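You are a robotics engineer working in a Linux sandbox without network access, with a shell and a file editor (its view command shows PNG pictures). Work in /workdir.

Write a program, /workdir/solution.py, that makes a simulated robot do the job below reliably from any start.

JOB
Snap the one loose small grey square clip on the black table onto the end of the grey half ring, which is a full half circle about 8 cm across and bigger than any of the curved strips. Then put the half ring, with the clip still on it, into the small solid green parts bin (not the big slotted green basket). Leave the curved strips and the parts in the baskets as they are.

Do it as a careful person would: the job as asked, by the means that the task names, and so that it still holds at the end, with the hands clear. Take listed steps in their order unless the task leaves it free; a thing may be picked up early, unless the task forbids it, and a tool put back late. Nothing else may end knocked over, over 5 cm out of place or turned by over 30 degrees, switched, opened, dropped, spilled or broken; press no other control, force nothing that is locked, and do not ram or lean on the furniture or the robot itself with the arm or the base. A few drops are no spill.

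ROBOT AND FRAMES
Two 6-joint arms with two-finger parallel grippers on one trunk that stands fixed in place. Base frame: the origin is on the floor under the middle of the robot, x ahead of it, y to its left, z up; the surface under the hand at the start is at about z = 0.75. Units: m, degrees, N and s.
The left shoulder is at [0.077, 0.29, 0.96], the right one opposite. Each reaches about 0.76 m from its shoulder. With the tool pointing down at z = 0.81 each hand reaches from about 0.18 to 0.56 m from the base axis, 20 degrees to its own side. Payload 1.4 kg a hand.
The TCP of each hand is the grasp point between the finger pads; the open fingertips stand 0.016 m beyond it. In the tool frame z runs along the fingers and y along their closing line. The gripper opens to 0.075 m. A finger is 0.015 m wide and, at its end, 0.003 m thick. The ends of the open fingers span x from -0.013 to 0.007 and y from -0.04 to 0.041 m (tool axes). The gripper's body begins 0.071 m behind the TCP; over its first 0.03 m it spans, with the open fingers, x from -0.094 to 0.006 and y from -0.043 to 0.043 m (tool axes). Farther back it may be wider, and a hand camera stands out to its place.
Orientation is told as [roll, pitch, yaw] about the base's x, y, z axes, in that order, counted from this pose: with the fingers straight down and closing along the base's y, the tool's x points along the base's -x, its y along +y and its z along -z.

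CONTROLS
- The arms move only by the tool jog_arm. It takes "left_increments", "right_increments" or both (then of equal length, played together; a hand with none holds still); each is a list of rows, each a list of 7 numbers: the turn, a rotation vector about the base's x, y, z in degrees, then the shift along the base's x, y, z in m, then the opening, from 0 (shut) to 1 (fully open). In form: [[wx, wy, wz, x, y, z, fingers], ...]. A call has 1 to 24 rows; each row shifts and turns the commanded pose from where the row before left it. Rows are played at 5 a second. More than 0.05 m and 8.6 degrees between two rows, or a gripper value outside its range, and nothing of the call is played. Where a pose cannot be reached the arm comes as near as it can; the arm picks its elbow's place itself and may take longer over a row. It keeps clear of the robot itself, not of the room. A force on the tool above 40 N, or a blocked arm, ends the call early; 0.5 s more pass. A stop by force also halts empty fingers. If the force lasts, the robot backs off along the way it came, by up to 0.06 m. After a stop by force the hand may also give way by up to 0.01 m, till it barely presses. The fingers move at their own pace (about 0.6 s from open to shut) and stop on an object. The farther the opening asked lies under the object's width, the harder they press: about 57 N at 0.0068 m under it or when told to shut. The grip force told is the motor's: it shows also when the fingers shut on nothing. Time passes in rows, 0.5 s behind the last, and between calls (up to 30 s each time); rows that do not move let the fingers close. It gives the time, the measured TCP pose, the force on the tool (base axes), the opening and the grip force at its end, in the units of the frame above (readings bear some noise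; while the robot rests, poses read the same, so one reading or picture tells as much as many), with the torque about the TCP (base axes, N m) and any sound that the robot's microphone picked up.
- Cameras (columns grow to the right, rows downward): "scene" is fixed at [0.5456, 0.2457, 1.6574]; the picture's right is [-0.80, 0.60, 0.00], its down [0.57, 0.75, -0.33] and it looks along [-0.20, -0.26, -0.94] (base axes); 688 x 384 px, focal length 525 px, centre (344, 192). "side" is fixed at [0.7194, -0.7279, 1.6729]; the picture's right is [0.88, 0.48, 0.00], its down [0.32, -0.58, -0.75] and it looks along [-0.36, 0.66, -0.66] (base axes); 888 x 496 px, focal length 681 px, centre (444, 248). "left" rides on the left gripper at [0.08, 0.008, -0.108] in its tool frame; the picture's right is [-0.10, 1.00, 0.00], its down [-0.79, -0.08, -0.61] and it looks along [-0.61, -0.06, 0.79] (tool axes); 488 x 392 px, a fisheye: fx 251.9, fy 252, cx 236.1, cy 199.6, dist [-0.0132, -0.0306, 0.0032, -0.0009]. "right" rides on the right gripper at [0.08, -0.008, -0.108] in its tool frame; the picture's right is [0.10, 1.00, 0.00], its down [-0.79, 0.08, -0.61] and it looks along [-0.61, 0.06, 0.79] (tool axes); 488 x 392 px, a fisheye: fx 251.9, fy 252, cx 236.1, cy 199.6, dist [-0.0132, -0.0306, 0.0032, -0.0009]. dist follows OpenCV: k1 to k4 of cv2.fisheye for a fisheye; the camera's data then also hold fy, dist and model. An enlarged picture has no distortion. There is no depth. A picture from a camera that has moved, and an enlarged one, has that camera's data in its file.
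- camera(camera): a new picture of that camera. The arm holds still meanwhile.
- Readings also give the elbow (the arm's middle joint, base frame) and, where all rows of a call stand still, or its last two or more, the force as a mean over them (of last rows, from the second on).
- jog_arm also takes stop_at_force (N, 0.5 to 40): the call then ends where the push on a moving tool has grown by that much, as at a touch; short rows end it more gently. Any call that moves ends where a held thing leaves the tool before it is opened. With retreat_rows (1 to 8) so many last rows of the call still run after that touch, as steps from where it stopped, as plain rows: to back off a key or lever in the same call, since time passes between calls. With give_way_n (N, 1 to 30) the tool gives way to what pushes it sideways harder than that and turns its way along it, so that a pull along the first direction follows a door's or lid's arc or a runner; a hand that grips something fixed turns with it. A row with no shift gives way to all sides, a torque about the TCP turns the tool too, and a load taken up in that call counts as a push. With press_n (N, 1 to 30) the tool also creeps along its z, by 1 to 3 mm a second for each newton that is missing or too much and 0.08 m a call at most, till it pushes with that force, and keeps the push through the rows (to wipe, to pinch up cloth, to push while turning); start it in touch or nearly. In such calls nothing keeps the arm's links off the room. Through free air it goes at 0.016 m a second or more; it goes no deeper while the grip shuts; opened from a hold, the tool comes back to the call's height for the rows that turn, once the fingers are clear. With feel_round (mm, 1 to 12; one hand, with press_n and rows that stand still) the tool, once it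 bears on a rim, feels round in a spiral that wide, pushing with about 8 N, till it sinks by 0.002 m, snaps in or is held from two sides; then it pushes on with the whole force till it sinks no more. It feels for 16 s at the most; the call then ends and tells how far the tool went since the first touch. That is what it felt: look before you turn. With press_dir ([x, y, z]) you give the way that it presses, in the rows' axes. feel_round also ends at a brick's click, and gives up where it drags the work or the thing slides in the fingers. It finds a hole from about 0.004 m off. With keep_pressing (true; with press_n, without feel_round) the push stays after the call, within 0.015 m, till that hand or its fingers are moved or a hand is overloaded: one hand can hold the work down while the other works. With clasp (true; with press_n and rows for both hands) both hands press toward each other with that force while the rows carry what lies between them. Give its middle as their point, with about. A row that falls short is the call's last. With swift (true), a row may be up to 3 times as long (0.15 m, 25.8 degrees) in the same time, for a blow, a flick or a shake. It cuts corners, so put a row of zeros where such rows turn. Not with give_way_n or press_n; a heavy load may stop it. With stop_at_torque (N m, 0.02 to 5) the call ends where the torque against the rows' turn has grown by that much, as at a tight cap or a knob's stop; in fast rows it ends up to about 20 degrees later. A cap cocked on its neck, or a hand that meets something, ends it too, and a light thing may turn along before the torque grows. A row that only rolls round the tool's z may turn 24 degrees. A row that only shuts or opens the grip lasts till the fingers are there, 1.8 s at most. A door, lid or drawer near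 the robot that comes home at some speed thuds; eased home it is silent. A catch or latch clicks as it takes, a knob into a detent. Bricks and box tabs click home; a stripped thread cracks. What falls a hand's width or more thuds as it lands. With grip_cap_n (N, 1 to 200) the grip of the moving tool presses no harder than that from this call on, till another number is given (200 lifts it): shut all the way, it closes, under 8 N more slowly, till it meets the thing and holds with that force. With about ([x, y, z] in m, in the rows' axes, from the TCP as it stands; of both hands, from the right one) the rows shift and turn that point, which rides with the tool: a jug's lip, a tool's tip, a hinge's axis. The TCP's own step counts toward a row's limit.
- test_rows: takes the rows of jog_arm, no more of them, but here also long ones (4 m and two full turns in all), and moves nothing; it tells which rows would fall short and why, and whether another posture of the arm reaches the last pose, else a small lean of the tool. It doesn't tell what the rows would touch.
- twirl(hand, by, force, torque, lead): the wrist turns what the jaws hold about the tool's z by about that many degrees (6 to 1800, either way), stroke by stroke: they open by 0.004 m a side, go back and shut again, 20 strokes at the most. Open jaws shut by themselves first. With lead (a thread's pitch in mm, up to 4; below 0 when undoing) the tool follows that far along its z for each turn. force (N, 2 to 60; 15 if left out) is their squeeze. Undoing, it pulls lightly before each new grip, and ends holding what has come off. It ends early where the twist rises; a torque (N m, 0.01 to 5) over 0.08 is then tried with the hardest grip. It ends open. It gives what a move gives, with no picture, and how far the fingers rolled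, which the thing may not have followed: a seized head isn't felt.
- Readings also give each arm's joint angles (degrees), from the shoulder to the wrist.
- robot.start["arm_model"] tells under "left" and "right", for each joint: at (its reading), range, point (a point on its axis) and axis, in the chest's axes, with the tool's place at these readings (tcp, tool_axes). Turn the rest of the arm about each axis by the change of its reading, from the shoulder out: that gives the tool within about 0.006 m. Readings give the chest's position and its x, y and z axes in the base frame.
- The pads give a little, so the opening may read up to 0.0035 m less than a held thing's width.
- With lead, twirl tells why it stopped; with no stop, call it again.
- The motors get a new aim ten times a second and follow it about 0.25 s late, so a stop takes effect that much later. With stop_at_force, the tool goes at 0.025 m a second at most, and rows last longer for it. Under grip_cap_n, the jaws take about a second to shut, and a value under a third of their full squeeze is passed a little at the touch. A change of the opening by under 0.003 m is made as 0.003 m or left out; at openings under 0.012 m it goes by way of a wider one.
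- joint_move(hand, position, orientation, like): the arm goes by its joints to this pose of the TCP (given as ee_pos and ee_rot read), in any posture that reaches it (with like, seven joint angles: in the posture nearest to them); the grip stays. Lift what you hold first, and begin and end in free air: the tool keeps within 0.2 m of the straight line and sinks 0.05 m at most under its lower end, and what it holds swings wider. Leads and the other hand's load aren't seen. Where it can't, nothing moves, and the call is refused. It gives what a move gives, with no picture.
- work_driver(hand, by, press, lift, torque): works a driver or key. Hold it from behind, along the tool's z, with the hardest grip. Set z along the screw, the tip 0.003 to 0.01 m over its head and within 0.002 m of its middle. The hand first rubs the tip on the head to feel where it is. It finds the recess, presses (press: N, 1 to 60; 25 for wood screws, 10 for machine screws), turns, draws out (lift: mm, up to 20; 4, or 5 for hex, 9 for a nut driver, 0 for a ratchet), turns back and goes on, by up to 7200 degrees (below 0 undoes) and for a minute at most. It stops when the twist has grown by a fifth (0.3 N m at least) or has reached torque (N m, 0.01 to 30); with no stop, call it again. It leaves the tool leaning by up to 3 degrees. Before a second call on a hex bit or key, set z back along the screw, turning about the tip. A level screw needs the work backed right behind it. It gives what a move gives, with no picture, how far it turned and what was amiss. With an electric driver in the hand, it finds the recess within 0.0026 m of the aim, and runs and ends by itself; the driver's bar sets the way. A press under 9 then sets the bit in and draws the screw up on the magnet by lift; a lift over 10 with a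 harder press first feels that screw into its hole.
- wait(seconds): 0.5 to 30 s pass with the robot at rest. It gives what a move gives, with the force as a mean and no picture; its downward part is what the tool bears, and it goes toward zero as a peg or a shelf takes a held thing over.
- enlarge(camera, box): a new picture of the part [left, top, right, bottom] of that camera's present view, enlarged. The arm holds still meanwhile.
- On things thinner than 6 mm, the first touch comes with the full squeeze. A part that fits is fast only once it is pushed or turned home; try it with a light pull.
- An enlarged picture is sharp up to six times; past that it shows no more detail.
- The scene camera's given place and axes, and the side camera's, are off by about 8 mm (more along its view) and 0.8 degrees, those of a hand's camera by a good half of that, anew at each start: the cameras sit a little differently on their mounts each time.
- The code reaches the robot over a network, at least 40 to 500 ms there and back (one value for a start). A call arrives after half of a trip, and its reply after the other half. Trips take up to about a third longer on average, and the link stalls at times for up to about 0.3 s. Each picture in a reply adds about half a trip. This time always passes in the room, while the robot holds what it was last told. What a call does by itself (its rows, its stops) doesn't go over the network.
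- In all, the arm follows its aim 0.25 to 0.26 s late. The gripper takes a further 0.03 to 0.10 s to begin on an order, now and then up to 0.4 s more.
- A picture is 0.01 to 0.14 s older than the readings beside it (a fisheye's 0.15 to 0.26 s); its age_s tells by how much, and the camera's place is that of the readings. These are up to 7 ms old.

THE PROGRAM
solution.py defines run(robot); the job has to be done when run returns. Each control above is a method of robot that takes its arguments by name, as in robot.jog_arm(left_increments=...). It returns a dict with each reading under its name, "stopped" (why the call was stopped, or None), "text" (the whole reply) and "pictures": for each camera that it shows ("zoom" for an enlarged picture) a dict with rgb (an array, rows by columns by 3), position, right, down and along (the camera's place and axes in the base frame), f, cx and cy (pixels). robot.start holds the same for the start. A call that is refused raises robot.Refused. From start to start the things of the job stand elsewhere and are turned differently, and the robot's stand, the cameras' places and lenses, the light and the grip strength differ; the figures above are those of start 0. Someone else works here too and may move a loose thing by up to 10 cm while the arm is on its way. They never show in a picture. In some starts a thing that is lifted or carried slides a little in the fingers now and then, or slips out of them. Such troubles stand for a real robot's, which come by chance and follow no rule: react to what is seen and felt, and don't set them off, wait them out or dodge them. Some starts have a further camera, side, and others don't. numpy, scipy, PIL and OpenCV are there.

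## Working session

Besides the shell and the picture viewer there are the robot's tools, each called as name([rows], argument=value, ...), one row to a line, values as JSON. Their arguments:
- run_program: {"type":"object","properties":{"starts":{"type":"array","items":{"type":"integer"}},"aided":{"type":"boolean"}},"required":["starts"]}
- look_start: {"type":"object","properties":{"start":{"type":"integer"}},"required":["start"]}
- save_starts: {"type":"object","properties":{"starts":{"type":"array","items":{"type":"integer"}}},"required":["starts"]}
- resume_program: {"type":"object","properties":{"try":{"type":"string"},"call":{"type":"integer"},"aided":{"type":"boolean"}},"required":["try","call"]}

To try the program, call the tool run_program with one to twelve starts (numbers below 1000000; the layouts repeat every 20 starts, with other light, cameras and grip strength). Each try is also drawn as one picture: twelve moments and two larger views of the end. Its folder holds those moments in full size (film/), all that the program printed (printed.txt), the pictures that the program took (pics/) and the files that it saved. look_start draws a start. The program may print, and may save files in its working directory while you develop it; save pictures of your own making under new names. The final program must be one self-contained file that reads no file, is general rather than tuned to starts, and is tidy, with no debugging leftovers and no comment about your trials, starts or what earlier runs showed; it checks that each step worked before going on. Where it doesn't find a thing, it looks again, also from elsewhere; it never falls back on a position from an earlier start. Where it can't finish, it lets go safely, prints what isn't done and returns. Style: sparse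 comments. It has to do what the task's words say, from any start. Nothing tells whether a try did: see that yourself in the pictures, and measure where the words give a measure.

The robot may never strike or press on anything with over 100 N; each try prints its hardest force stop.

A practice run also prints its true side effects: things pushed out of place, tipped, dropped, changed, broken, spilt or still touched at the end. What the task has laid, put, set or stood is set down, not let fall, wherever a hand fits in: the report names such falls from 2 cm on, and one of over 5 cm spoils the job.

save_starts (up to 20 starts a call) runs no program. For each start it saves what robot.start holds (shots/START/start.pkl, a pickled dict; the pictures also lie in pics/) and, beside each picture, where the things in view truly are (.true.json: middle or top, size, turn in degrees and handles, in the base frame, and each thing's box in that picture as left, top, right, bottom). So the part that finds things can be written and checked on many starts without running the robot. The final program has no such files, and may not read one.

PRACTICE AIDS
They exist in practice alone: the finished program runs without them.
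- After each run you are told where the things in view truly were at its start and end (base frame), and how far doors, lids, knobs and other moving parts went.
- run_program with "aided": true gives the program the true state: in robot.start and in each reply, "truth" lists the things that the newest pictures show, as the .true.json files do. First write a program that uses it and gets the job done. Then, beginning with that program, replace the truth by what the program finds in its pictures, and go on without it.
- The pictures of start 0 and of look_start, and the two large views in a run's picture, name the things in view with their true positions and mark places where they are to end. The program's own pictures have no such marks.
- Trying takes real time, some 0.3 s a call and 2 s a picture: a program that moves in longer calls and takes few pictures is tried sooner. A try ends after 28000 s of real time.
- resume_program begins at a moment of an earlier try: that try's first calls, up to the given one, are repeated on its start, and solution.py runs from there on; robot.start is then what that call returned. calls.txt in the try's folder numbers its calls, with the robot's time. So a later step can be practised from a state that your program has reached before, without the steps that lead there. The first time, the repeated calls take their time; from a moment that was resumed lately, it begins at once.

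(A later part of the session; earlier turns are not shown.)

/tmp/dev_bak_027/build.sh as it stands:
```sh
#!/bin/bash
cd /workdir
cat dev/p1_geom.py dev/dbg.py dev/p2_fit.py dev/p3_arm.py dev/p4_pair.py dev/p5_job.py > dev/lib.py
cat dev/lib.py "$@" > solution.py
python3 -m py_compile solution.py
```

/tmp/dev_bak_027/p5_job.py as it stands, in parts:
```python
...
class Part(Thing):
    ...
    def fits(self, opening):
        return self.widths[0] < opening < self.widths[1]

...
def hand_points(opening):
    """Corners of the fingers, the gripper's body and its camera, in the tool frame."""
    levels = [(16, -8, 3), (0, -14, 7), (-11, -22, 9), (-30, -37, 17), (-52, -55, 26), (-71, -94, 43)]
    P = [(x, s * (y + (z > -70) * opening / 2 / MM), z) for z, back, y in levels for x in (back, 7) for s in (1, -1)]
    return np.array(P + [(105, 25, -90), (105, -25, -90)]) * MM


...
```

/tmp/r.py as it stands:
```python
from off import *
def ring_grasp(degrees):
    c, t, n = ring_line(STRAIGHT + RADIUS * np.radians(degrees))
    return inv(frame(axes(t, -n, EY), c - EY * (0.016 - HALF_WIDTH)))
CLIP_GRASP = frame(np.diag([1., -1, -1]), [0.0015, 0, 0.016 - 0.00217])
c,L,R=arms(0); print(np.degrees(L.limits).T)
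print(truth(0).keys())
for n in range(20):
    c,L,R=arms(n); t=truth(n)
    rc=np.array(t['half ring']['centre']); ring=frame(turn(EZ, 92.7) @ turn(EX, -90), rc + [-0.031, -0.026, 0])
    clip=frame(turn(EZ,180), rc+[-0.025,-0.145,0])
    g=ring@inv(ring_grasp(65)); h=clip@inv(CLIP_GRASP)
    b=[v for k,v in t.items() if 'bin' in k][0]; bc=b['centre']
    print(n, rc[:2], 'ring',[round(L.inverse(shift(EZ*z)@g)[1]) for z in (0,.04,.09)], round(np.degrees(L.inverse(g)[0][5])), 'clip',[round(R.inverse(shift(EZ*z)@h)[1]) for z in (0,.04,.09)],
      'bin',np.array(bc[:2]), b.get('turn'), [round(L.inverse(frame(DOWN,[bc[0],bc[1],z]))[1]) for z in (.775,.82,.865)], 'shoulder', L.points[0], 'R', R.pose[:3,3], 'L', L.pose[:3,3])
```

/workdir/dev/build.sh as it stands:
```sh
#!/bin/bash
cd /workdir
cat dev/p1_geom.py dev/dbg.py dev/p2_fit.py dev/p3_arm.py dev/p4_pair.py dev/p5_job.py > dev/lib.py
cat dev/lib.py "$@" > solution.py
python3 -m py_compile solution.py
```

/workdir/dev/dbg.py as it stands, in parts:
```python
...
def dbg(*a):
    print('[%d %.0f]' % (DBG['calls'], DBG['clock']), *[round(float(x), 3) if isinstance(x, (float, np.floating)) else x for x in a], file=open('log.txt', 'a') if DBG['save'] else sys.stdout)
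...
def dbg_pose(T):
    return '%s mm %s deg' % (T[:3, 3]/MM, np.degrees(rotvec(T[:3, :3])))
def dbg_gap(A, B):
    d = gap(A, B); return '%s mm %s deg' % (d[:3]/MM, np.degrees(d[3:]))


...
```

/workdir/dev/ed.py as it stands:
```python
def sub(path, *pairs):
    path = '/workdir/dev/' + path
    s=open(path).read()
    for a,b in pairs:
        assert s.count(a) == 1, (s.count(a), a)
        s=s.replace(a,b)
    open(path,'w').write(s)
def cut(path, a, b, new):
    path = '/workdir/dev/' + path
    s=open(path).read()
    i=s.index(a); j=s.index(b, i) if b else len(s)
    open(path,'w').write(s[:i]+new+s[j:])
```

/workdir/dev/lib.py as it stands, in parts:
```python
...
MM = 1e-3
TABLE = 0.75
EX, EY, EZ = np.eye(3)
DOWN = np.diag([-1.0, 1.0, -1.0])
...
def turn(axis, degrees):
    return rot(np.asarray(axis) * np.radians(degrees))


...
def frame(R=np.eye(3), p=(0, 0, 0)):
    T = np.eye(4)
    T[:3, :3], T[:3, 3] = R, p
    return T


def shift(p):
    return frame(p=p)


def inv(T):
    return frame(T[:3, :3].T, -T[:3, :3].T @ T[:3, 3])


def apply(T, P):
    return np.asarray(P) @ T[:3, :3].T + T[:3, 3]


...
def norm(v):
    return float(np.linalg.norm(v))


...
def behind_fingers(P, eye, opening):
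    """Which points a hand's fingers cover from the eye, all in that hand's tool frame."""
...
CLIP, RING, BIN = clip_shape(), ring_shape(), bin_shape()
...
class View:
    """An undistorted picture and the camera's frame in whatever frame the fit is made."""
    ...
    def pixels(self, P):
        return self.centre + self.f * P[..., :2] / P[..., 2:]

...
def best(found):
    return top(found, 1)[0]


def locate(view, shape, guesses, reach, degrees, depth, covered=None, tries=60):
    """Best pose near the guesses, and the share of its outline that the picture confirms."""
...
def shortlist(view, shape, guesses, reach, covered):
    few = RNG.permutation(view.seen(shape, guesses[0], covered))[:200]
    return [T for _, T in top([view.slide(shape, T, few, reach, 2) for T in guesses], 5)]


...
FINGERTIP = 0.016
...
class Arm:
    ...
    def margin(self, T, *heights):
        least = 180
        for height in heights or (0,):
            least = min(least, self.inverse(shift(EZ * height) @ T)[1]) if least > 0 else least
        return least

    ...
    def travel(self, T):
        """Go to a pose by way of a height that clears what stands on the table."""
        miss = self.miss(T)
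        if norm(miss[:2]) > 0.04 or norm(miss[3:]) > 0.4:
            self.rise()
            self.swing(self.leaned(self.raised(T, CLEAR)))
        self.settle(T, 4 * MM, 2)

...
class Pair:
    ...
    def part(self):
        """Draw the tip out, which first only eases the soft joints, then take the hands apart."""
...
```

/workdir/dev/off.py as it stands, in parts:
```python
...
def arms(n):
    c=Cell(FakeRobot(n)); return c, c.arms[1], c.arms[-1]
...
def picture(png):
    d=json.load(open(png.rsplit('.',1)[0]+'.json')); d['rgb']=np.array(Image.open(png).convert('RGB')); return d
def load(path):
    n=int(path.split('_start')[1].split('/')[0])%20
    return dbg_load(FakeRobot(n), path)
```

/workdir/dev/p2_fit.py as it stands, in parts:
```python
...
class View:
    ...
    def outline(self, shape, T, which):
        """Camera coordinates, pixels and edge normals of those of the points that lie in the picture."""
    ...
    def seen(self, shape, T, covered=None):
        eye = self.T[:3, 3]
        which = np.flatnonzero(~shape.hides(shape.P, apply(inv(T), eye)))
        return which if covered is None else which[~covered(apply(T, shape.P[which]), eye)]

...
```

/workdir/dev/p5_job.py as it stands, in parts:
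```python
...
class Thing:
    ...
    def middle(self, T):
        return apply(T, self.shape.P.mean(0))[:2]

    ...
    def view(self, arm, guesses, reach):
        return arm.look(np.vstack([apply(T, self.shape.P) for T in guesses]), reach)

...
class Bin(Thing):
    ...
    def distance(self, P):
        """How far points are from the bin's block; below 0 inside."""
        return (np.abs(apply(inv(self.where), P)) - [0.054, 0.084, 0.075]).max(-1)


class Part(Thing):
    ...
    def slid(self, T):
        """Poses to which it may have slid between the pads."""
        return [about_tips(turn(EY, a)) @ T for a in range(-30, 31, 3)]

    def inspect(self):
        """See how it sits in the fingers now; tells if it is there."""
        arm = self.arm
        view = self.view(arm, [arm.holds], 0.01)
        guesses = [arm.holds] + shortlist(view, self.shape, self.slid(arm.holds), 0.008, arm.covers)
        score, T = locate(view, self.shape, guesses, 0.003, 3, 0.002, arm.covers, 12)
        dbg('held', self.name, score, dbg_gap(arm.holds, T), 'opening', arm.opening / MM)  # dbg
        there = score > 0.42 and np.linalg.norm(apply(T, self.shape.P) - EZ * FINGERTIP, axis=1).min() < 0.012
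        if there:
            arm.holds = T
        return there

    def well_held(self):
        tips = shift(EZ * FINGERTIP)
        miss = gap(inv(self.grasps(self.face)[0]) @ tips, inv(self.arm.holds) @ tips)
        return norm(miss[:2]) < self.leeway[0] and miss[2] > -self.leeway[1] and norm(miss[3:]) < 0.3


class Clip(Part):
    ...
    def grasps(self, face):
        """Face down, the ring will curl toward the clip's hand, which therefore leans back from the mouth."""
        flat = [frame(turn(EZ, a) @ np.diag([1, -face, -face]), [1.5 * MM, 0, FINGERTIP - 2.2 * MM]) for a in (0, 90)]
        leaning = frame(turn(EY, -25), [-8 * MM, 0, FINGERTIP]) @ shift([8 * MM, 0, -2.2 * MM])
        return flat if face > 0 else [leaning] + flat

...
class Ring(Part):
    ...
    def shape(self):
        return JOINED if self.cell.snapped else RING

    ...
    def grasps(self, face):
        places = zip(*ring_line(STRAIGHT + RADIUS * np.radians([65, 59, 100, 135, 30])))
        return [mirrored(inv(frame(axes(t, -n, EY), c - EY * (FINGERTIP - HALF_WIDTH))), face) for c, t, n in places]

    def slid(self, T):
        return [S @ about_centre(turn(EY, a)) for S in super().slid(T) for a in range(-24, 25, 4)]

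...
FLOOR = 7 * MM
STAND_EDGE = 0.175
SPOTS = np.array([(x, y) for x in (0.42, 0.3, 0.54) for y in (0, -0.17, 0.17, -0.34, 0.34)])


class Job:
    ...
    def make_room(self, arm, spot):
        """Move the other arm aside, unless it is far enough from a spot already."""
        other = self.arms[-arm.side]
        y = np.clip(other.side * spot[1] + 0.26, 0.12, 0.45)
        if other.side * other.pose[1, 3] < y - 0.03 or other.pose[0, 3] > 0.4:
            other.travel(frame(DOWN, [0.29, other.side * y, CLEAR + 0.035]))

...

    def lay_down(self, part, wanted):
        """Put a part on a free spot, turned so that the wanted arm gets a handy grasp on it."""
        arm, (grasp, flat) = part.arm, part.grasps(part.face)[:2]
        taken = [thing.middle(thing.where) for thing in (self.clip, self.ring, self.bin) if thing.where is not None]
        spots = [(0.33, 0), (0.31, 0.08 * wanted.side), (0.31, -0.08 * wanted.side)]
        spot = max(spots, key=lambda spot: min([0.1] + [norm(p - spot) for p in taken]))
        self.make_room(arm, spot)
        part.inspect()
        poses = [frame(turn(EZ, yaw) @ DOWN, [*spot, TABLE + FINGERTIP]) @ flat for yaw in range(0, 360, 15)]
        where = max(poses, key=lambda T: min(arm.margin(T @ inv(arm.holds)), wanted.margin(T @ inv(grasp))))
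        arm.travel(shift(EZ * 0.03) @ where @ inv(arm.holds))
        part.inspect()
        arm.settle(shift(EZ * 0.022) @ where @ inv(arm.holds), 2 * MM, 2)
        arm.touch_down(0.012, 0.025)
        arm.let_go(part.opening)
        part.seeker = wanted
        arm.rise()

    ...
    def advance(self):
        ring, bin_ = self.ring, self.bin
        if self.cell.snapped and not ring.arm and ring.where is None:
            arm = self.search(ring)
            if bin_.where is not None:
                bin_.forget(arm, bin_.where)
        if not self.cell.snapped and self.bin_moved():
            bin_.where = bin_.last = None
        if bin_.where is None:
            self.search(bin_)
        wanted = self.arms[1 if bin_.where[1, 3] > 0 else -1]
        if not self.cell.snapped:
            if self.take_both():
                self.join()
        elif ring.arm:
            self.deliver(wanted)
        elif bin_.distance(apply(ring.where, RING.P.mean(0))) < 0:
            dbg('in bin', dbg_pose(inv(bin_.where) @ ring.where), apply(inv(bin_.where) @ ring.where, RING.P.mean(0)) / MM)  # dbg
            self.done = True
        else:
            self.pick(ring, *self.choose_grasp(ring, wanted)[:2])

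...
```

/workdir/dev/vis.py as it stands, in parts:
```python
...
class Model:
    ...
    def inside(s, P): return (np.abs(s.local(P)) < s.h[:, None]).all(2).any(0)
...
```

```bash
cd /workdir; cp -r dev /tmp/dev_backup_058; python3 - <<'P'
import sys; sys.path.insert(0,'dev')
from ed import *
cut('p5_job.py', '    def lay_down(self', '        arm.travel(shift(EZ * 0.03) @ where', '''    def resting_place(self, part, wanted):
        """A pose on the table that is clear of the other things, for the hand that holds it and for the wanted one."""
        (grasp, flat), hand = part.grasps(part.face)[:2], hand_points(part.opening)
        others = [other.middle(other.where) for other in (self.clip, self.ring) if other.where is not None]
        options = []
        for spot, yaw in itertools.product(RESTS, range(0, 360, 15)):
            where = frame(turn(EZ, yaw) @ DOWN, [*spot, TABLE + FINGERTIP]) @ flat
            hands = [(part.arm, where @ inv(part.arm.holds)), (wanted, where @ inv(grasp))]
            P = np.vstack([apply(where, part.shape.P[::8])] + [apply(T, hand) for _, T in hands])
            free = min([self.bin.distance(P).min()] + [norm(p - part.middle(where)) - 0.05 for p in others])
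            ease = min(0.6 * free / MM, *(arm.margin(T) for arm, T in hands))
            options.append((ease - 60 * norm(spot - RESTS[0]), where))
        return best(options)[1]

    def lay_down(self, part, wanted):
        """Put a part on a free spot, turned so that the wanted arm gets a handy grasp on it."""
        arm = part.arm
        part.inspect()
        where = self.resting_place(part, wanted)
        self.make_room(arm, part.middle(where))
''')
sub('p5_job.py',
 ("STAND_EDGE = 0.175\n", "STAND_EDGE = 0.175\nRESTS = np.array([(0.33, 0), (0.31, 0.07), (0.31, -0.07), (0.3, 0.14), (0.3, -0.14)])\n"),
 ('''        """How far points are from the bin's block; below 0 inside."""
        return (np.abs(apply(inv(self.where), P)) - [0.054, 0.084, 0.075]).max(-1)
''','''        """How far points are from the bin's block, as it was last seen; below 0 inside."""
        T = self.last if self.where is None else self.where
        return np.ones(len(P)) if T is None else (np.abs(apply(inv(T), P)) - [0.054, 0.084, 0.075]).max(-1)
'''),
 ('''        guesses = [arm.holds] + shortlist(view, self.shape, self.slid(arm.holds), 0.008, arm.covers)
        score, T = locate(view, self.shape, guesses, 0.003, 3, 0.002, arm.covers, 12)
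        dbg('held', self.name, score, dbg_gap(arm.holds, T), 'opening', arm.opening / MM)  # dbg
        there = score > 0.42 and np.linalg.norm(apply(T, self.shape.P) - EZ * FINGERTIP, axis=1).min() < 0.012
        if there:
            arm.holds = T
        return there
''','''        for others in (shortlist(view, self.shape, self.slid(arm.holds), 0.008, arm.covers), []):
            score, T = locate(view, self.shape, [arm.holds] + others, 0.003, 3, 0.002, arm.covers, 12)
            dbg('held', self.name, score, dbg_gap(arm.holds, T), 'opening', arm.opening / MM)  # dbg
            if score > 0.42 and np.linalg.norm(apply(T, self.shape.P) - EZ * FINGERTIP, axis=1).min() < 0.012:
                arm.holds = T
                return True
        return False
'''),
 ("            bin_.where = bin_.last = None\n", "            bin_.where = bin_.last = None\n"),
)
P
grep -n "def dbg_load" -A25 dev/dbg.py; cat dev/r.py; cat dev/off.py | head -50; ls runs/058_start23/*.pkl
```

```text
51:def dbg_load(robot, path):
52-    DBG['calls'] = int(path.split('state')[1][:-4])
53-    s = pickle.load(open('/workdir/runs/' + path, 'rb'))
54-    robot.start['pictures'] = pickle.load(open('/workdir/runs/' + os.path.dirname(path) + '/lenses.pkl', 'rb'))
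55-    job = Job(robot); vars(job).update(s['job']); job.cell.snapped = s.get('snapped', s.get('snaps', 0) > 0)
56-    for n, v in s['things'].items(): v.pop('clipped', 0); vars(getattr(job, n)).update(v); getattr(job, n).seeker = job.arms.get(v.get('seeker'))
57-    for k, v in s['arms'].items():
58-        vars(job.arms[k]).update(v); job.arms[k].part = v['part'] and getattr(job, v['part'])
59-    pair = None
60-    if s['fix'] is not None:
61-        pair = Pair(job.ring.arm, job.clip.arm); pair.fix = s['fix']
62-    return job, pair
63-def dbg_dump(pair, views):
64-    if DBG['save']: pickle.dump(dict(views=[(dict(rgb=v.rgb, f=v.f, cx=v.centre[0], cy=v.centre[1]), v.T) for v in views], A=pair.clip_arm.holds, B=pair.ring_arm.holds, X=pair.tip,
65-        oa=pair.clip_arm.opening, ob=pair.ring_arm.opening, read=pair.read()), open('views%03d.pkl' % DBG['calls'], 'wb'))
66-class FakeArm:
67-    snaps = 0
68-    def __init__(s, holds, opening): s.holds, s.opening, s.cell = holds, opening, s
69-    def covers(s, P, eye): return behind_fingers(P, eye, s.opening)
70-def dbg_replay(path):
71-    d = pickle.load(open(path, 'rb'))
72-    pair = Pair(FakeArm(d['B'], d['ob']), FakeArm(d['A'], d['oa']))
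73-    pair.read = lambda: d['read']; pair.fix = d['A'] @ d['X'] @ inv(d['B']) @ inv(d['read'])
74-    pair.views = lambda *a: [View(*v) for v in d['views']]
75-    return pair
76-def dbg_cloud(arm):


def run(robot):
    job, pair = dbg_load(robot, '050_start19/state166.pkl')
    work(job)
import sys, pickle, json, glob
sys.path.insert(0,'/workdir/dev')
from lib import *
DBG['save']=False
class FakeRobot:
    def __init__(s, n): s.start=pickle.load(open(f'/workdir/shots/{n}/start.pkl','rb'))
    def wait(s, seconds): return dict(text='', stopped=None)
def arms(n):
    c=Cell(FakeRobot(n)); return c, c.arms[1], c.arms[-1]
def truth(n):
    out={}
    for f in glob.glob(f'/workdir/shots/{n}/pics/*.true.json'):
        d=json.load(open(f))
        for t in (d if isinstance(d,list) else d.get('things',d)): out[t['name']]=t
    return out
def picture(png):
    d=json.load(open(png.rsplit('.',1)[0]+'.json')); d['rgb']=np.array(Image.open(png).convert('RGB')); return d
def load(path):
    n=int(path.split('_start')[1].split('/')[0])%20
    return dbg_load(FakeRobot(n), path)
runs/058_start23/lenses.pkl
runs/058_start23/state104.pkl
runs/058_start23/state109.pkl
runs/058_start23/state137.pkl
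runs/058_start23/state174.pkl
runs/058_start23/state188.pkl
runs/058_start23/state229.pkl
runs/058_start23/state245.pkl
runs/058_start23/state280.pkl
runs/058_start23/state294.pkl
runs/058_start23/state329.pkl
runs/058_start23/state346.pkl
runs/058_start23/state373.pkl
runs/058_start23/state379.pkl
runs/058_start23/state398.pkl
runs/058_start23/state407.pkl
runs/058_start23/state414.pkl
runs/058_start23/state423.pkl
runs/058_start23/state427.pkl
runs/058_start23/state480.pkl
runs/058_start23/state490.pkl
runs/058_start23/state70.pkl
runs/058_start23/views388.pkl
runs/058_start23/views394.pkl
runs/058_start23/views398.pkl
runs/058_start23/views401.pkl
runs/058_start23/views404.pkl
runs/058_start23/views407.pkl
runs/058_start23/views410.pkl
```

```bash
cd /workdir; dev/build.sh; cat > dev/t35.py <<'P'
from off import *
import time
for s,name,w in (('state109','ring',-1),('state174','ring',-1),('state229','ring',-1),('state329','clip',1),('state70','ring',-1),('state104','clip',1),('state104','clip',-1),('state414','ring',1)):
    job,_=load(f'058_start23/{s}.pkl'); part=getattr(job,name)
    if not part.arm: print(s,'not held'); continue
    t=time.time(); W=job.resting_place(part, job.arms[w]); g=part.grasps(part.face)[0]
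    H=W@inv(part.arm.holds); H2=W@inv(g)
    print(s,name,part.arm.name,'face',part.face,'%.1fs'%(time.time()-t),'middle',part.middle(W).round(3),'hand',H[:3,3].round(3),'margins',round(part.arm.margin(H)),round(job.arms[w].margin(H2)),'bin',[round(job.bin.distance(apply(T,hand_points(0.02))).min()*1e3) for T in (H,H2)], 'minx', [round(apply(T,hand_points(0.02))[:,0].min(),3) for T in (H,H2)])
P
cd dev; python3 t35.py
```

```text
state109 ring left face 1 0.5s middle [ 0.31 -0.05] hand [ 0.31 -0.07  0.77] margins 36 53 bin [59, 66] minx [np.float64(0.201), np.float64(0.199)]
state174 ring right face 1 0.8s middle [ 0.28 -0.15] hand [ 0.3  -0.15  0.75] margins 38 45 bin [144, 99] minx [np.float64(0.254), np.float64(0.224)]
state229 ring right face 1 0.5s middle [ 0.29 -0.15] hand [ 0.3  -0.14  0.77] margins 42 31 bin [118, 110] minx [np.float64(0.217), np.float64(0.21)]
state329 clip left face -1 0.8s middle [0.3  0.14] hand [0.3  0.14 0.77] margins 47 48 bin [82, 77] minx [np.float64(0.208), np.float64(0.246)]
state70 ring left face 1 0.5s middle [ 0.31 -0.05] hand [ 0.31 -0.07  0.77] margins 36 53 bin [59, 66] minx [np.float64(0.201), np.float64(0.199)]
state104 clip right face 1 0.5s middle [ 0.31 -0.07] hand [ 0.31 -0.07  0.77] margins 52 34 bin [58, 58] minx [np.float64(0.206), np.float64(0.207)]
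state104 clip right face 1 0.5s middle [ 0.3  -0.14] hand [ 0.3  -0.14  0.77] margins 57 57 bin [98, 97] minx [np.float64(0.198), np.float64(0.199)]
state414 ring right face 1 0.4s middle [ 0.32 -0.05] hand [ 0.3  -0.07  0.77] margins 53 36 bin [59, 58] minx [np.float64(0.195), np.float64(0.199)]
```

```bash
cd /workdir; grep -n "def dbg_gap" -A3 dev/dbg.py; grep -n "^def gap" -A4 dev/p1_geom.py; grep -n "class View" -A22 dev/p2_fit.py; cat > dev/t36.py <<'P'
from off import *
for s in ('state174','state229'):
    job,_=load(f'058_start23/{s}.pkl'); print(s, dbg_pose(job.ring.arm.holds)); 
    for g in job.ring.grasps(1): print('   ', dbg_gap(g, job.ring.arm.holds))
P
cd dev; python3 t36.py; cd ..; awk '$4=="enlarge"||$4=="camera"{n++; print n, $0}' runs/058_start23/calls.txt | awk '$2>168 && $2<246'; ls runs/058_start23/pics/*.png | wc -l;  ls runs/058_start23/pics/*.png | sed -n 50,80p | xargs -n1 basename | tr '\n' ' '
```

```text
30:def dbg_gap(A, B):
31-    d = gap(A, B); return '%s mm %s deg' % (d[:3]/MM, np.degrees(d[3:]))
32-
33-
61:def gap(A, B):
62-    """Shift and turn from frame A to frame B, in A's axes."""
63-    D = inv(A) @ B
64-    return np.r_[D[:3, 3], rotvec(D[:3, :3])]
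65-
3:class View:
4-    """An undistorted picture and the camera's frame in whatever frame the fit is made."""
5-
6-    def __init__(self, picture, T=None):
7-        self.rgb, self.f = picture['rgb'], picture['f']
8-        self.centre = np.array([picture['cx'], picture['cy']])
9-        self.T = camera_frame(picture) if T is None else T
10-        self.smooth = cv2.GaussianBlur(self.rgb.astype(np.float32), (0, 0), 0.8)
11-        self.maps = {}
12-
13-    def pixels(self, P):
14-        return self.centre + self.f * P[..., :2] / P[..., 2:]
15-
16-    def outline(self, shape, T, which):
17-        """Camera coordinates, pixels and edge normals of those of the points that lie in the picture."""
18-        T = inv(self.T) @ T
19-        P = apply(T, shape.P[which])
20-        uv = self.pixels(P)
21-        d = self.pixels(P + 1e-4 * shape.D[which] @ T[:3, :3].T) - uv
22-        size = np.linalg.norm(d, axis=1)
23-        ok = (size > 2.5e-5 * self.f / P[:, 2]) & (uv > 3).all(1) & (uv < np.array(self.rgb.shape[1::-1]) - 4).all(1)
24-        return which[ok], P[ok], uv[ok], d[ok, ::-1] * [-1, 1] / size[ok, None]
25-
state174 [ 31.9  -31.59  13.16] mm [37.32 63.74 91.73] deg
    [ 84.99   0.66 -34.79] mm [-12.12 170.83  37.66] deg
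    [ 84.75   0.66 -27.23] mm [-13.66 165.11  35.86] deg
    [ 71.06   0.66 -75.98] mm [   0.21 -146.42  -35.09] deg
    [  36.02    0.66 -101.74] mm [  -9.11 -112.48  -29.53] deg
    [72.77  0.66  6.94] mm [-19.53 137.2   27.54] deg
state229 [ 35.55 -30.74  12.5 ] mm [55.59 87.26 87.26] deg
    [ 85.76   0.   -38.45] mm [  0. 180.   0.] deg
    [ 85.9    0.   -30.79] mm [  0. 174.   0.] deg
    [ 69.59   0.   -79.43] mm [  -0. -145.   -0.] deg
    [  32.85    0.   -103.72] mm [  -0. -110.   -0.] deg
    [75.5   0.    4.38] mm [  0. 145.   0.] deg
53 171 220.7 s enlarge
54 175 226.0 s enlarge
55 176 226.9 s camera
56 177 227.5 s enlarge
57 182 234.2 s enlarge
58 190 243.4 s camera
59 195 252.0 s enlarge
60 196 252.6 s enlarge
61 200 261.7 s enlarge
62 204 265.2 s enlarge
63 209 268.8 s enlarge
64 211 270.0 s enlarge
65 216 274.0 s enlarge
66 221 278.1 s enlarge
67 226 282.3 s enlarge
68 230 287.7 s enlarge
69 231 288.6 s camera
70 232 289.2 s enlarge
71 238 300.8 s enlarge
152
167_zoom.png 168_zoom.png 174_zoom.png 180_zoom.png 185_zoom.png 187_zoom.png 192_zoom.png 198_zoom.png 202_zoom.png 203_scene.png 204_zoom.png 209_zoom.png 218_scene.png 223_zoom.png 224_zoom.png 229_zoom.png 233_zoom.png 238_zoom.png 240_zoom.png 246_zoom.png 251_zoom.png 256_zoom.png 261_zoom.png 262_scene.png 263_zoom.png 269_zoom.png 279_scene.png 280_scene.png 285_zoom.png 286_zoom.png 291_zoom.png 
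```

```bash
cd /workdir; cat > dev/t37.py <<'P'
from off import *
job,_=load('058_start23/state174.pkl'); A=job.ring.arm.holds; mount=job.ring.arm.mount
job,_=load('058_start23/state229.pkl'); B=job.ring.arm.holds
out=[]
for n in ('202','204','261'):
    v=View(picture(f'/workdir/runs/058_start23/pics/{n}_zoom.png'), mount); im=v.rgb.copy()
    for T,c in ((A,(255,0,0)),(B,(0,255,0))):
        for u in v.pixels(apply(inv(v.T)@T, RING.P[::3])): cv2.circle(im, tuple(int(x) for x in u), 1, c, -1)
    out.append(cv2.resize(im,(420,420)))
Image.fromarray(np.hstack(out)).save('/tmp/h.png')
P
cd dev; python3 t37.py
```

```text
(no output)
```

View /tmp/h.png

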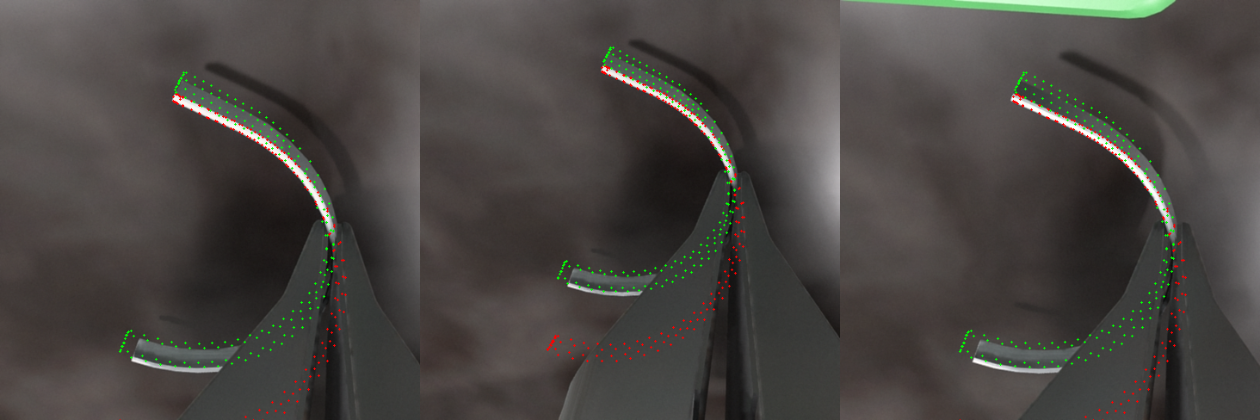

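```bash
cd /workdir; sed -n 26,150p dev/p2_fit.py
```

```text
    def seen(self, shape, T, covered=None):
        eye = self.T[:3, 3]
        which = np.flatnonzero(~shape.hides(shape.P, apply(inv(T), eye)))
        return which if covered is None else which[~covered(apply(T, shape.P[which]), eye)]

    def edges(self, uv, n, reach):
        """Offset along n to the likeliest edge within reach, and how clear that edge is."""
        if not len(uv):
            return np.zeros(0), np.zeros(0)
        k = np.arange(-reach - 1.5, reach + 1.6, 0.5)
        profile = 0
        for aside in (-1.2, 0, 1.2):
            q = (uv[:, None] + k[:, None] * n[:, None] + aside * n[:, None, ::-1] * [1, -1] - 0.5).astype(np.float32)
            profile = profile + cv2.remap(self.smooth, q, None, cv2.INTER_CUBIC, borderMode=cv2.BORDER_REPLICATE) / 3
        g = np.linalg.norm(profile[:, 2:] - profile[:, :-2], axis=2)
        k, a, b, c = k[2:-2], g[:, :-2], g[:, 1:-1], g[:, 2:]
        merit = np.where((b >= a) & (b > c), b / (b + 8), 0) * np.exp(-(k / reach) ** 2)
        best = np.arange(len(uv)), merit.argmax(1)
        a, b, c = a[best], b[best], c[best]
        offset = k[best[1]] + 0.5 * np.clip(0.5 * (a - c) / np.minimum(a - 2 * b + c, -1e-6), -0.5, 0.5)
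        return offset, np.where(merit[best] > 0, b ** 2 / (b ** 2 + 25), 0)

    def edge_maps(self, cell):
        """Edge strength in twelve directions, pooled over cells of that many pixels."""
        if cell not in self.maps:
            gx, gy = (cv2.Sobel(self.smooth, cv2.CV_32F, dx, 1 - dx) / 8 for dx in (1, 0))
            xx, xy, yy = (gx * gx).sum(2), (gx * gy).sum(2), (gy * gy).sum(2)
            whole, maps = xx + yy, []
            for a in np.arange(12) * np.pi / 12:
                c, s = np.float32(np.cos(a)), np.float32(np.sin(a))
                part = (c * c * xx + 2 * c * s * xy + s * s * yy) / (whole + 1e-3)
                strength = cv2.dilate(whole / (whole + 25) * part ** 4, np.ones((cell, cell)))
                maps.append(cv2.GaussianBlur(strength[cell // 2::cell, cell // 2::cell], (0, 0), 0.5))
            self.maps[cell] = np.array(maps)
        return self.maps[cell]

    def slide(self, shape, T, which, reach, cell):
        """Slide a pose across the view, up to reach metres, to where its outline matches best."""
        _, P, uv, n = self.outline(shape, T, which)
        if len(P) < 8:
            return 0.0, T
        depth = P[:, 2].mean()
        r = int(reach * self.f / depth / cell) + 1
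        maps = self.edge_maps(cell)
        bins = np.round(np.arctan2(n[:, 1], n[:, 0]) / np.pi * 12).astype(int) % 12
        total = np.zeros((2 * r + 1, 2 * r + 1), np.float32)
        for b, (u, v) in zip(bins, (uv // cell).astype(int)):
            u0, v0 = max(u - r, 0), max(v - r, 0)
            part = maps[b, v0:v + r + 1, u0:u + r + 1]
            total[v0 - v + r:v0 - v + r + part.shape[0], u0 - u + r:u0 - u + r + part.shape[1]] += part
        v, u = np.unravel_index(total.argmax(), total.shape)
        move = np.array([u - r, v - r, 0]) * cell * depth / self.f
        return total.max() / len(which), shift(self.T[:3, :3] @ move) @ T

    def measure(self, shape, T, which, reach):
        """Edge offsets, their weights, and the points and gradients (in the fit's frame) they belong to."""
        _, P, uv, n = self.outline(shape, T, which)
        g = self.f / P[:, 2:] * np.c_[n, -(n * P[:, :2]).sum(1) / P[:, 2]]
        return (*self.edges(uv, n, reach), apply(self.T, P), g @ self.T[:3, :3].T)


def camera_frame(picture):
    return frame(axes(picture['right'], picture['down'], picture['along']), picture['position'])


def jacobian(T, P, g):
    g = g @ T[:3, :3]
    return np.c_[g, np.cross(apply(inv(T), P), g)]


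def solve(J, offset, weight, reach, damping):
    d = np.zeros(J.shape[1])
    for _ in range(4):
        w = weight / (1 + ((offset - J @ d) / (0.25 * reach)) ** 2)
        d = np.linalg.solve(J.T @ (J * w[:, None]) + np.diag(damping), J.T @ (w * offset))
    return d, weight * np.exp(-(offset - J @ d) ** 2)


FREE = [2e5] * 3 + [2e2] * 3


def refine(view, shape, T, which, reaches):
    for reach in reaches:
        offset, weight, P, g = view.measure(shape, T, which, reach)
        d, good = solve(jacobian(T, P, g), offset, weight, reach, FREE)
        T = T @ step(d)
    return good.sum() / max(len(good), 0.6 * len(which), 0.3 * len(shape.P)), T


def top(found, n):
    return sorted(found, key=lambda item: -item[0])[:n]


def best(found):
    return top(found, 1)[0]


def locate(view, shape, guesses, reach, degrees, depth, covered=None, tries=60):
    """Best pose near the guesses, and the share of its outline that the picture confirms."""
    def jitter(T, scale):
        middle = apply(T, shape.P.mean(0))
        ray = middle - view.T[:3, 3]
        d = np.r_[ray / norm(ray) * RNG.uniform(-depth, depth), np.radians(RNG.uniform(-1, 1, 3) * degrees)]
        return shift(middle) @ step(d * scale) @ shift(-middle) @ T

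    near = 8 * norm(guesses[0][:3, 3] - view.T[:3, 3]) / view.f
    results, final = [], []
    for guess in guesses:
        which = view.seen(shape, guess, covered)
        few = RNG.permutation(which)[:140]
        found = [view.slide(shape, jitter(guess, k > 0), few, reach, 4) for k in range(tries)]
        found = [view.slide(shape, jitter(T, 0.4 * (k > 0)), few, near, 2)
                 for _, T in top(found, 5) for k in range(max(1, tries // 6))]
        results.append(best([refine(view, shape, T, which, (5, 4, 3, 2)) for _, T in top(found, 6)]))
    for _, T in top(results, 4):
        which = view.seen(shape, T, covered)
        score, T = refine(view, shape, T, which, (3, 2, 2))
        for _ in range(min(8, tries // 4)):
            start = view.slide(shape, jitter(T, 0.3), RNG.permutation(which)[:140], near, 2)[1]
            score, T = best([(score, T), refine(view, shape, start, which, (6, 4, 3, 2, 2))])
        final.append(refine(view, shape, T, view.seen(shape, T, covered), (2, 2)))
    dbg_fit(view, shape, best(final), covered, [round(s, 2) for s, _ in final])  # dbg
    return best(final)
```

```bash
cd /workdir; grep -n "^def shortlist" -A12 dev/p2_fit.py; cat > dev/t38.py <<'P'
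from off import *
job,_=load('058_start23/state229.pkl'); arm=job.ring.arm; B=arm.holds; r=job.ring
for n in ('202','204','261'):
    v=View(picture(f'/workdir/runs/058_start23/pics/{n}_zoom.png'), arm.mount)
    cov=lambda P,e: behind_fingers(P,e,0.0017)
    for T in [B]+shortlist(v, RING, r.slid(B), 0.008, cov):
        s,T=locate(v,RING,[T],0.003,3,0.002,cov,12); w=v.seen(RING,T,cov); k=len(v.outline(RING,T,w)[0])
        print(n, round(s,2), len(w), k, round(s*k), dbg_gap(B,T), np.linalg.norm(apply(T, RING.P) - EZ * FINGERTIP, axis=1).min().round(4))
print(len(RING.P))
P
cd dev; python3 t38.py
```

```text
151:def shortlist(view, shape, guesses, reach, covered):
152-    few = RNG.permutation(view.seen(shape, guesses[0], covered))[:200]
153-    return [T for _, T in top([view.slide(shape, T, few, reach, 2) for T in guesses], 5)]
154-
155-
156-def contrast(view, middle, one, other):
157-    """How much better (up to 1) one shape and pose than another explains the shades where the two differ."""
158-    u, v = np.mgrid[-1:1:90j, -1:1:90j] * 0.0115
159-    P = apply(inv(view.T), middle) + np.stack([u, v, 0 * u], -1)
160-    shades = cv2.remap(view.smooth, (view.pixels(P) - 0.5).astype(np.float32), None, cv2.INTER_LINEAR).reshape(-1, 3)
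161-    P = apply(view.T, P.reshape(-1, 3))
162-    kinds = [shape.faces(apply(inv(T), P), apply(inv(T), view.T[:3, 3])) for shape, T in (one, other)]
163-    differ, errors = kinds[0] != kinds[1], []
202 0.81 311 311 253 [ 0.29  0.03 -1.76] mm [-0.15 -2.47  0.6 ] deg 0.0005
202 0.86 310 233 201 [ 0.77  0.65 -3.66] mm [-24.81  -4.69  -7.99] deg 0.0119
202 0.52 322 322 169 [ 0.2   4.14 -3.72] mm [ 1.51 -2.72  1.83] deg 0.0013
202 0.59 285 285 168 [-1.39 -8.12  1.74] mm [-3.14 -3.68 -0.88] deg 0.0101
202 0.82 311 311 254 [ 0.29  0.03 -1.76] mm [-0.15 -2.47  0.6 ] deg 0.0005
202 0.86 310 233 201 [ 0.77  0.68 -3.67] mm [-24.81  -4.69  -8.  ] deg 0.0119
204 0.84 314 314 265 [ 0.26  0.01 -1.74] mm [-0.08 -2.49  0.49] deg 0.0004
204 0.69 317 317 220 [ 0.22  1.15 -2.31] mm [ 0.59 -2.54  1.11] deg 0.0022
204 0.72 303 275 199 [ 1.79  5.42 -5.8 ] mm [-24.68  -4.52  -8.56] deg 0.0069
204 0.68 305 305 208 [ 0.31 -2.38 -0.63] mm [-1.95 -2.33 -0.28] deg 0.0033
204 0.74 305 277 205 [ 1.76  4.01 -5.12] mm [-24.82  -4.21  -8.4 ] deg 0.0083
204 0.84 313 313 263 [ 0.26  0.03 -1.76] mm [-0.09 -2.49  0.51] deg 0.0005
261 0.79 312 312 248 [ 0.03  0.15 -1.93] mm [-0.33 -2.99  0.38] deg 0.0005
261 0.87 304 230 200 [ 1.23  3.15 -4.85] mm [-24.79  -4.73  -8.04] deg 0.0091
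261 0.79 312 312 248 [ 0.03  0.15 -1.93] mm [-0.33 -2.99  0.37] deg 0.0005
261 0.48 324 324 157 [ 1.32  5.26 -4.15] mm [ 1.07 -2.04  1.61] deg 0.0006
261 0.88 310 234 205 [ 0.5  0.1 -3.5] mm [-24.8   -4.92  -7.55] deg 0.0122
261 0.34 323 323 109 [-0.07  1.55 -3.18] mm [11.4  -2.75  0.08] deg 0.0021
572
```

```bash
cd /workdir; python3 - <<'P'
import sys; sys.path.insert(0,'dev')
from ed import *
cut('p5_job.py', '        for others in (shortlist', '    def well_held', '''        fits = []
        for guess in [arm.holds] + shortlist(view, self.shape, self.slid(arm.holds), 0.008, arm.covers):
            score, T = locate(view, self.shape, [guess], 0.003, 3, 0.002, arm.covers, 12)
            which = view.seen(self.shape, T, arm.covers)
            if score > 0.42 and np.linalg.norm(apply(T, self.shape.P) - EZ * FINGERTIP, axis=1).min() < 0.012:
                fits.append((score * len(view.outline(self.shape, T, which)[0]) / max(len(which), 1), T))
        dbg('held', self.name, len(fits), fits and best(fits)[0], fits and dbg_gap(arm.holds, best(fits)[1]), 'opening', arm.opening / MM)  # dbg
        if fits:
            arm.holds = best(fits)[1]
        return bool(fits)

''')
sub('p5_job.py', ("            options.append((ease - 60 * norm(spot - RESTS[0]), where))\n", "            options.append((min(ease, 28) + 0.1 * ease - 60 * norm(spot - RESTS[0]), where))\n"))
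P
dev/build.sh; cd dev; python3 t35.py; cd ..; dev/build.sh dev/fault.py
```

```text
state109 ring left face 1 0.4s middle [ 0.31 -0.05] hand [ 0.31 -0.07  0.77] margins 36 53 bin [59, 66] minx [np.float64(0.201), np.float64(0.199)]
state174 ring right face 1 0.8s middle [ 0.28 -0.15] hand [ 0.3  -0.15  0.75] margins 38 45 bin [144, 99] minx [np.float64(0.254), np.float64(0.224)]
state229 ring right face 1 0.5s middle [ 0.29 -0.15] hand [ 0.3  -0.14  0.77] margins 42 31 bin [118, 110] minx [np.float64(0.217), np.float64(0.21)]
state329 clip left face -1 0.7s middle [0.31 0.07] hand [0.31 0.07 0.77] margins 48 41 bin [54, 57] minx [np.float64(0.227), np.float64(0.212)]
state70 ring left face 1 0.4s middle [ 0.31 -0.05] hand [ 0.31 -0.07  0.77] margins 36 53 bin [59, 66] minx [np.float64(0.201), np.float64(0.199)]
state104 clip right face 1 0.5s middle [ 0.31 -0.07] hand [ 0.31 -0.07  0.77] margins 52 34 bin [58, 58] minx [np.float64(0.206), np.float64(0.207)]
state104 clip right face 1 0.5s middle [ 0.31 -0.07] hand [ 0.31 -0.07  0.77] margins 52 52 bin [84, 84] minx [np.float64(0.207), np.float64(0.207)]
state414 ring right face 1 0.4s middle [ 0.32 -0.05] hand [ 0.3  -0.07  0.77] margins 53 36 bin [59, 58] minx [np.float64(0.195), np.float64(0.199)]
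```

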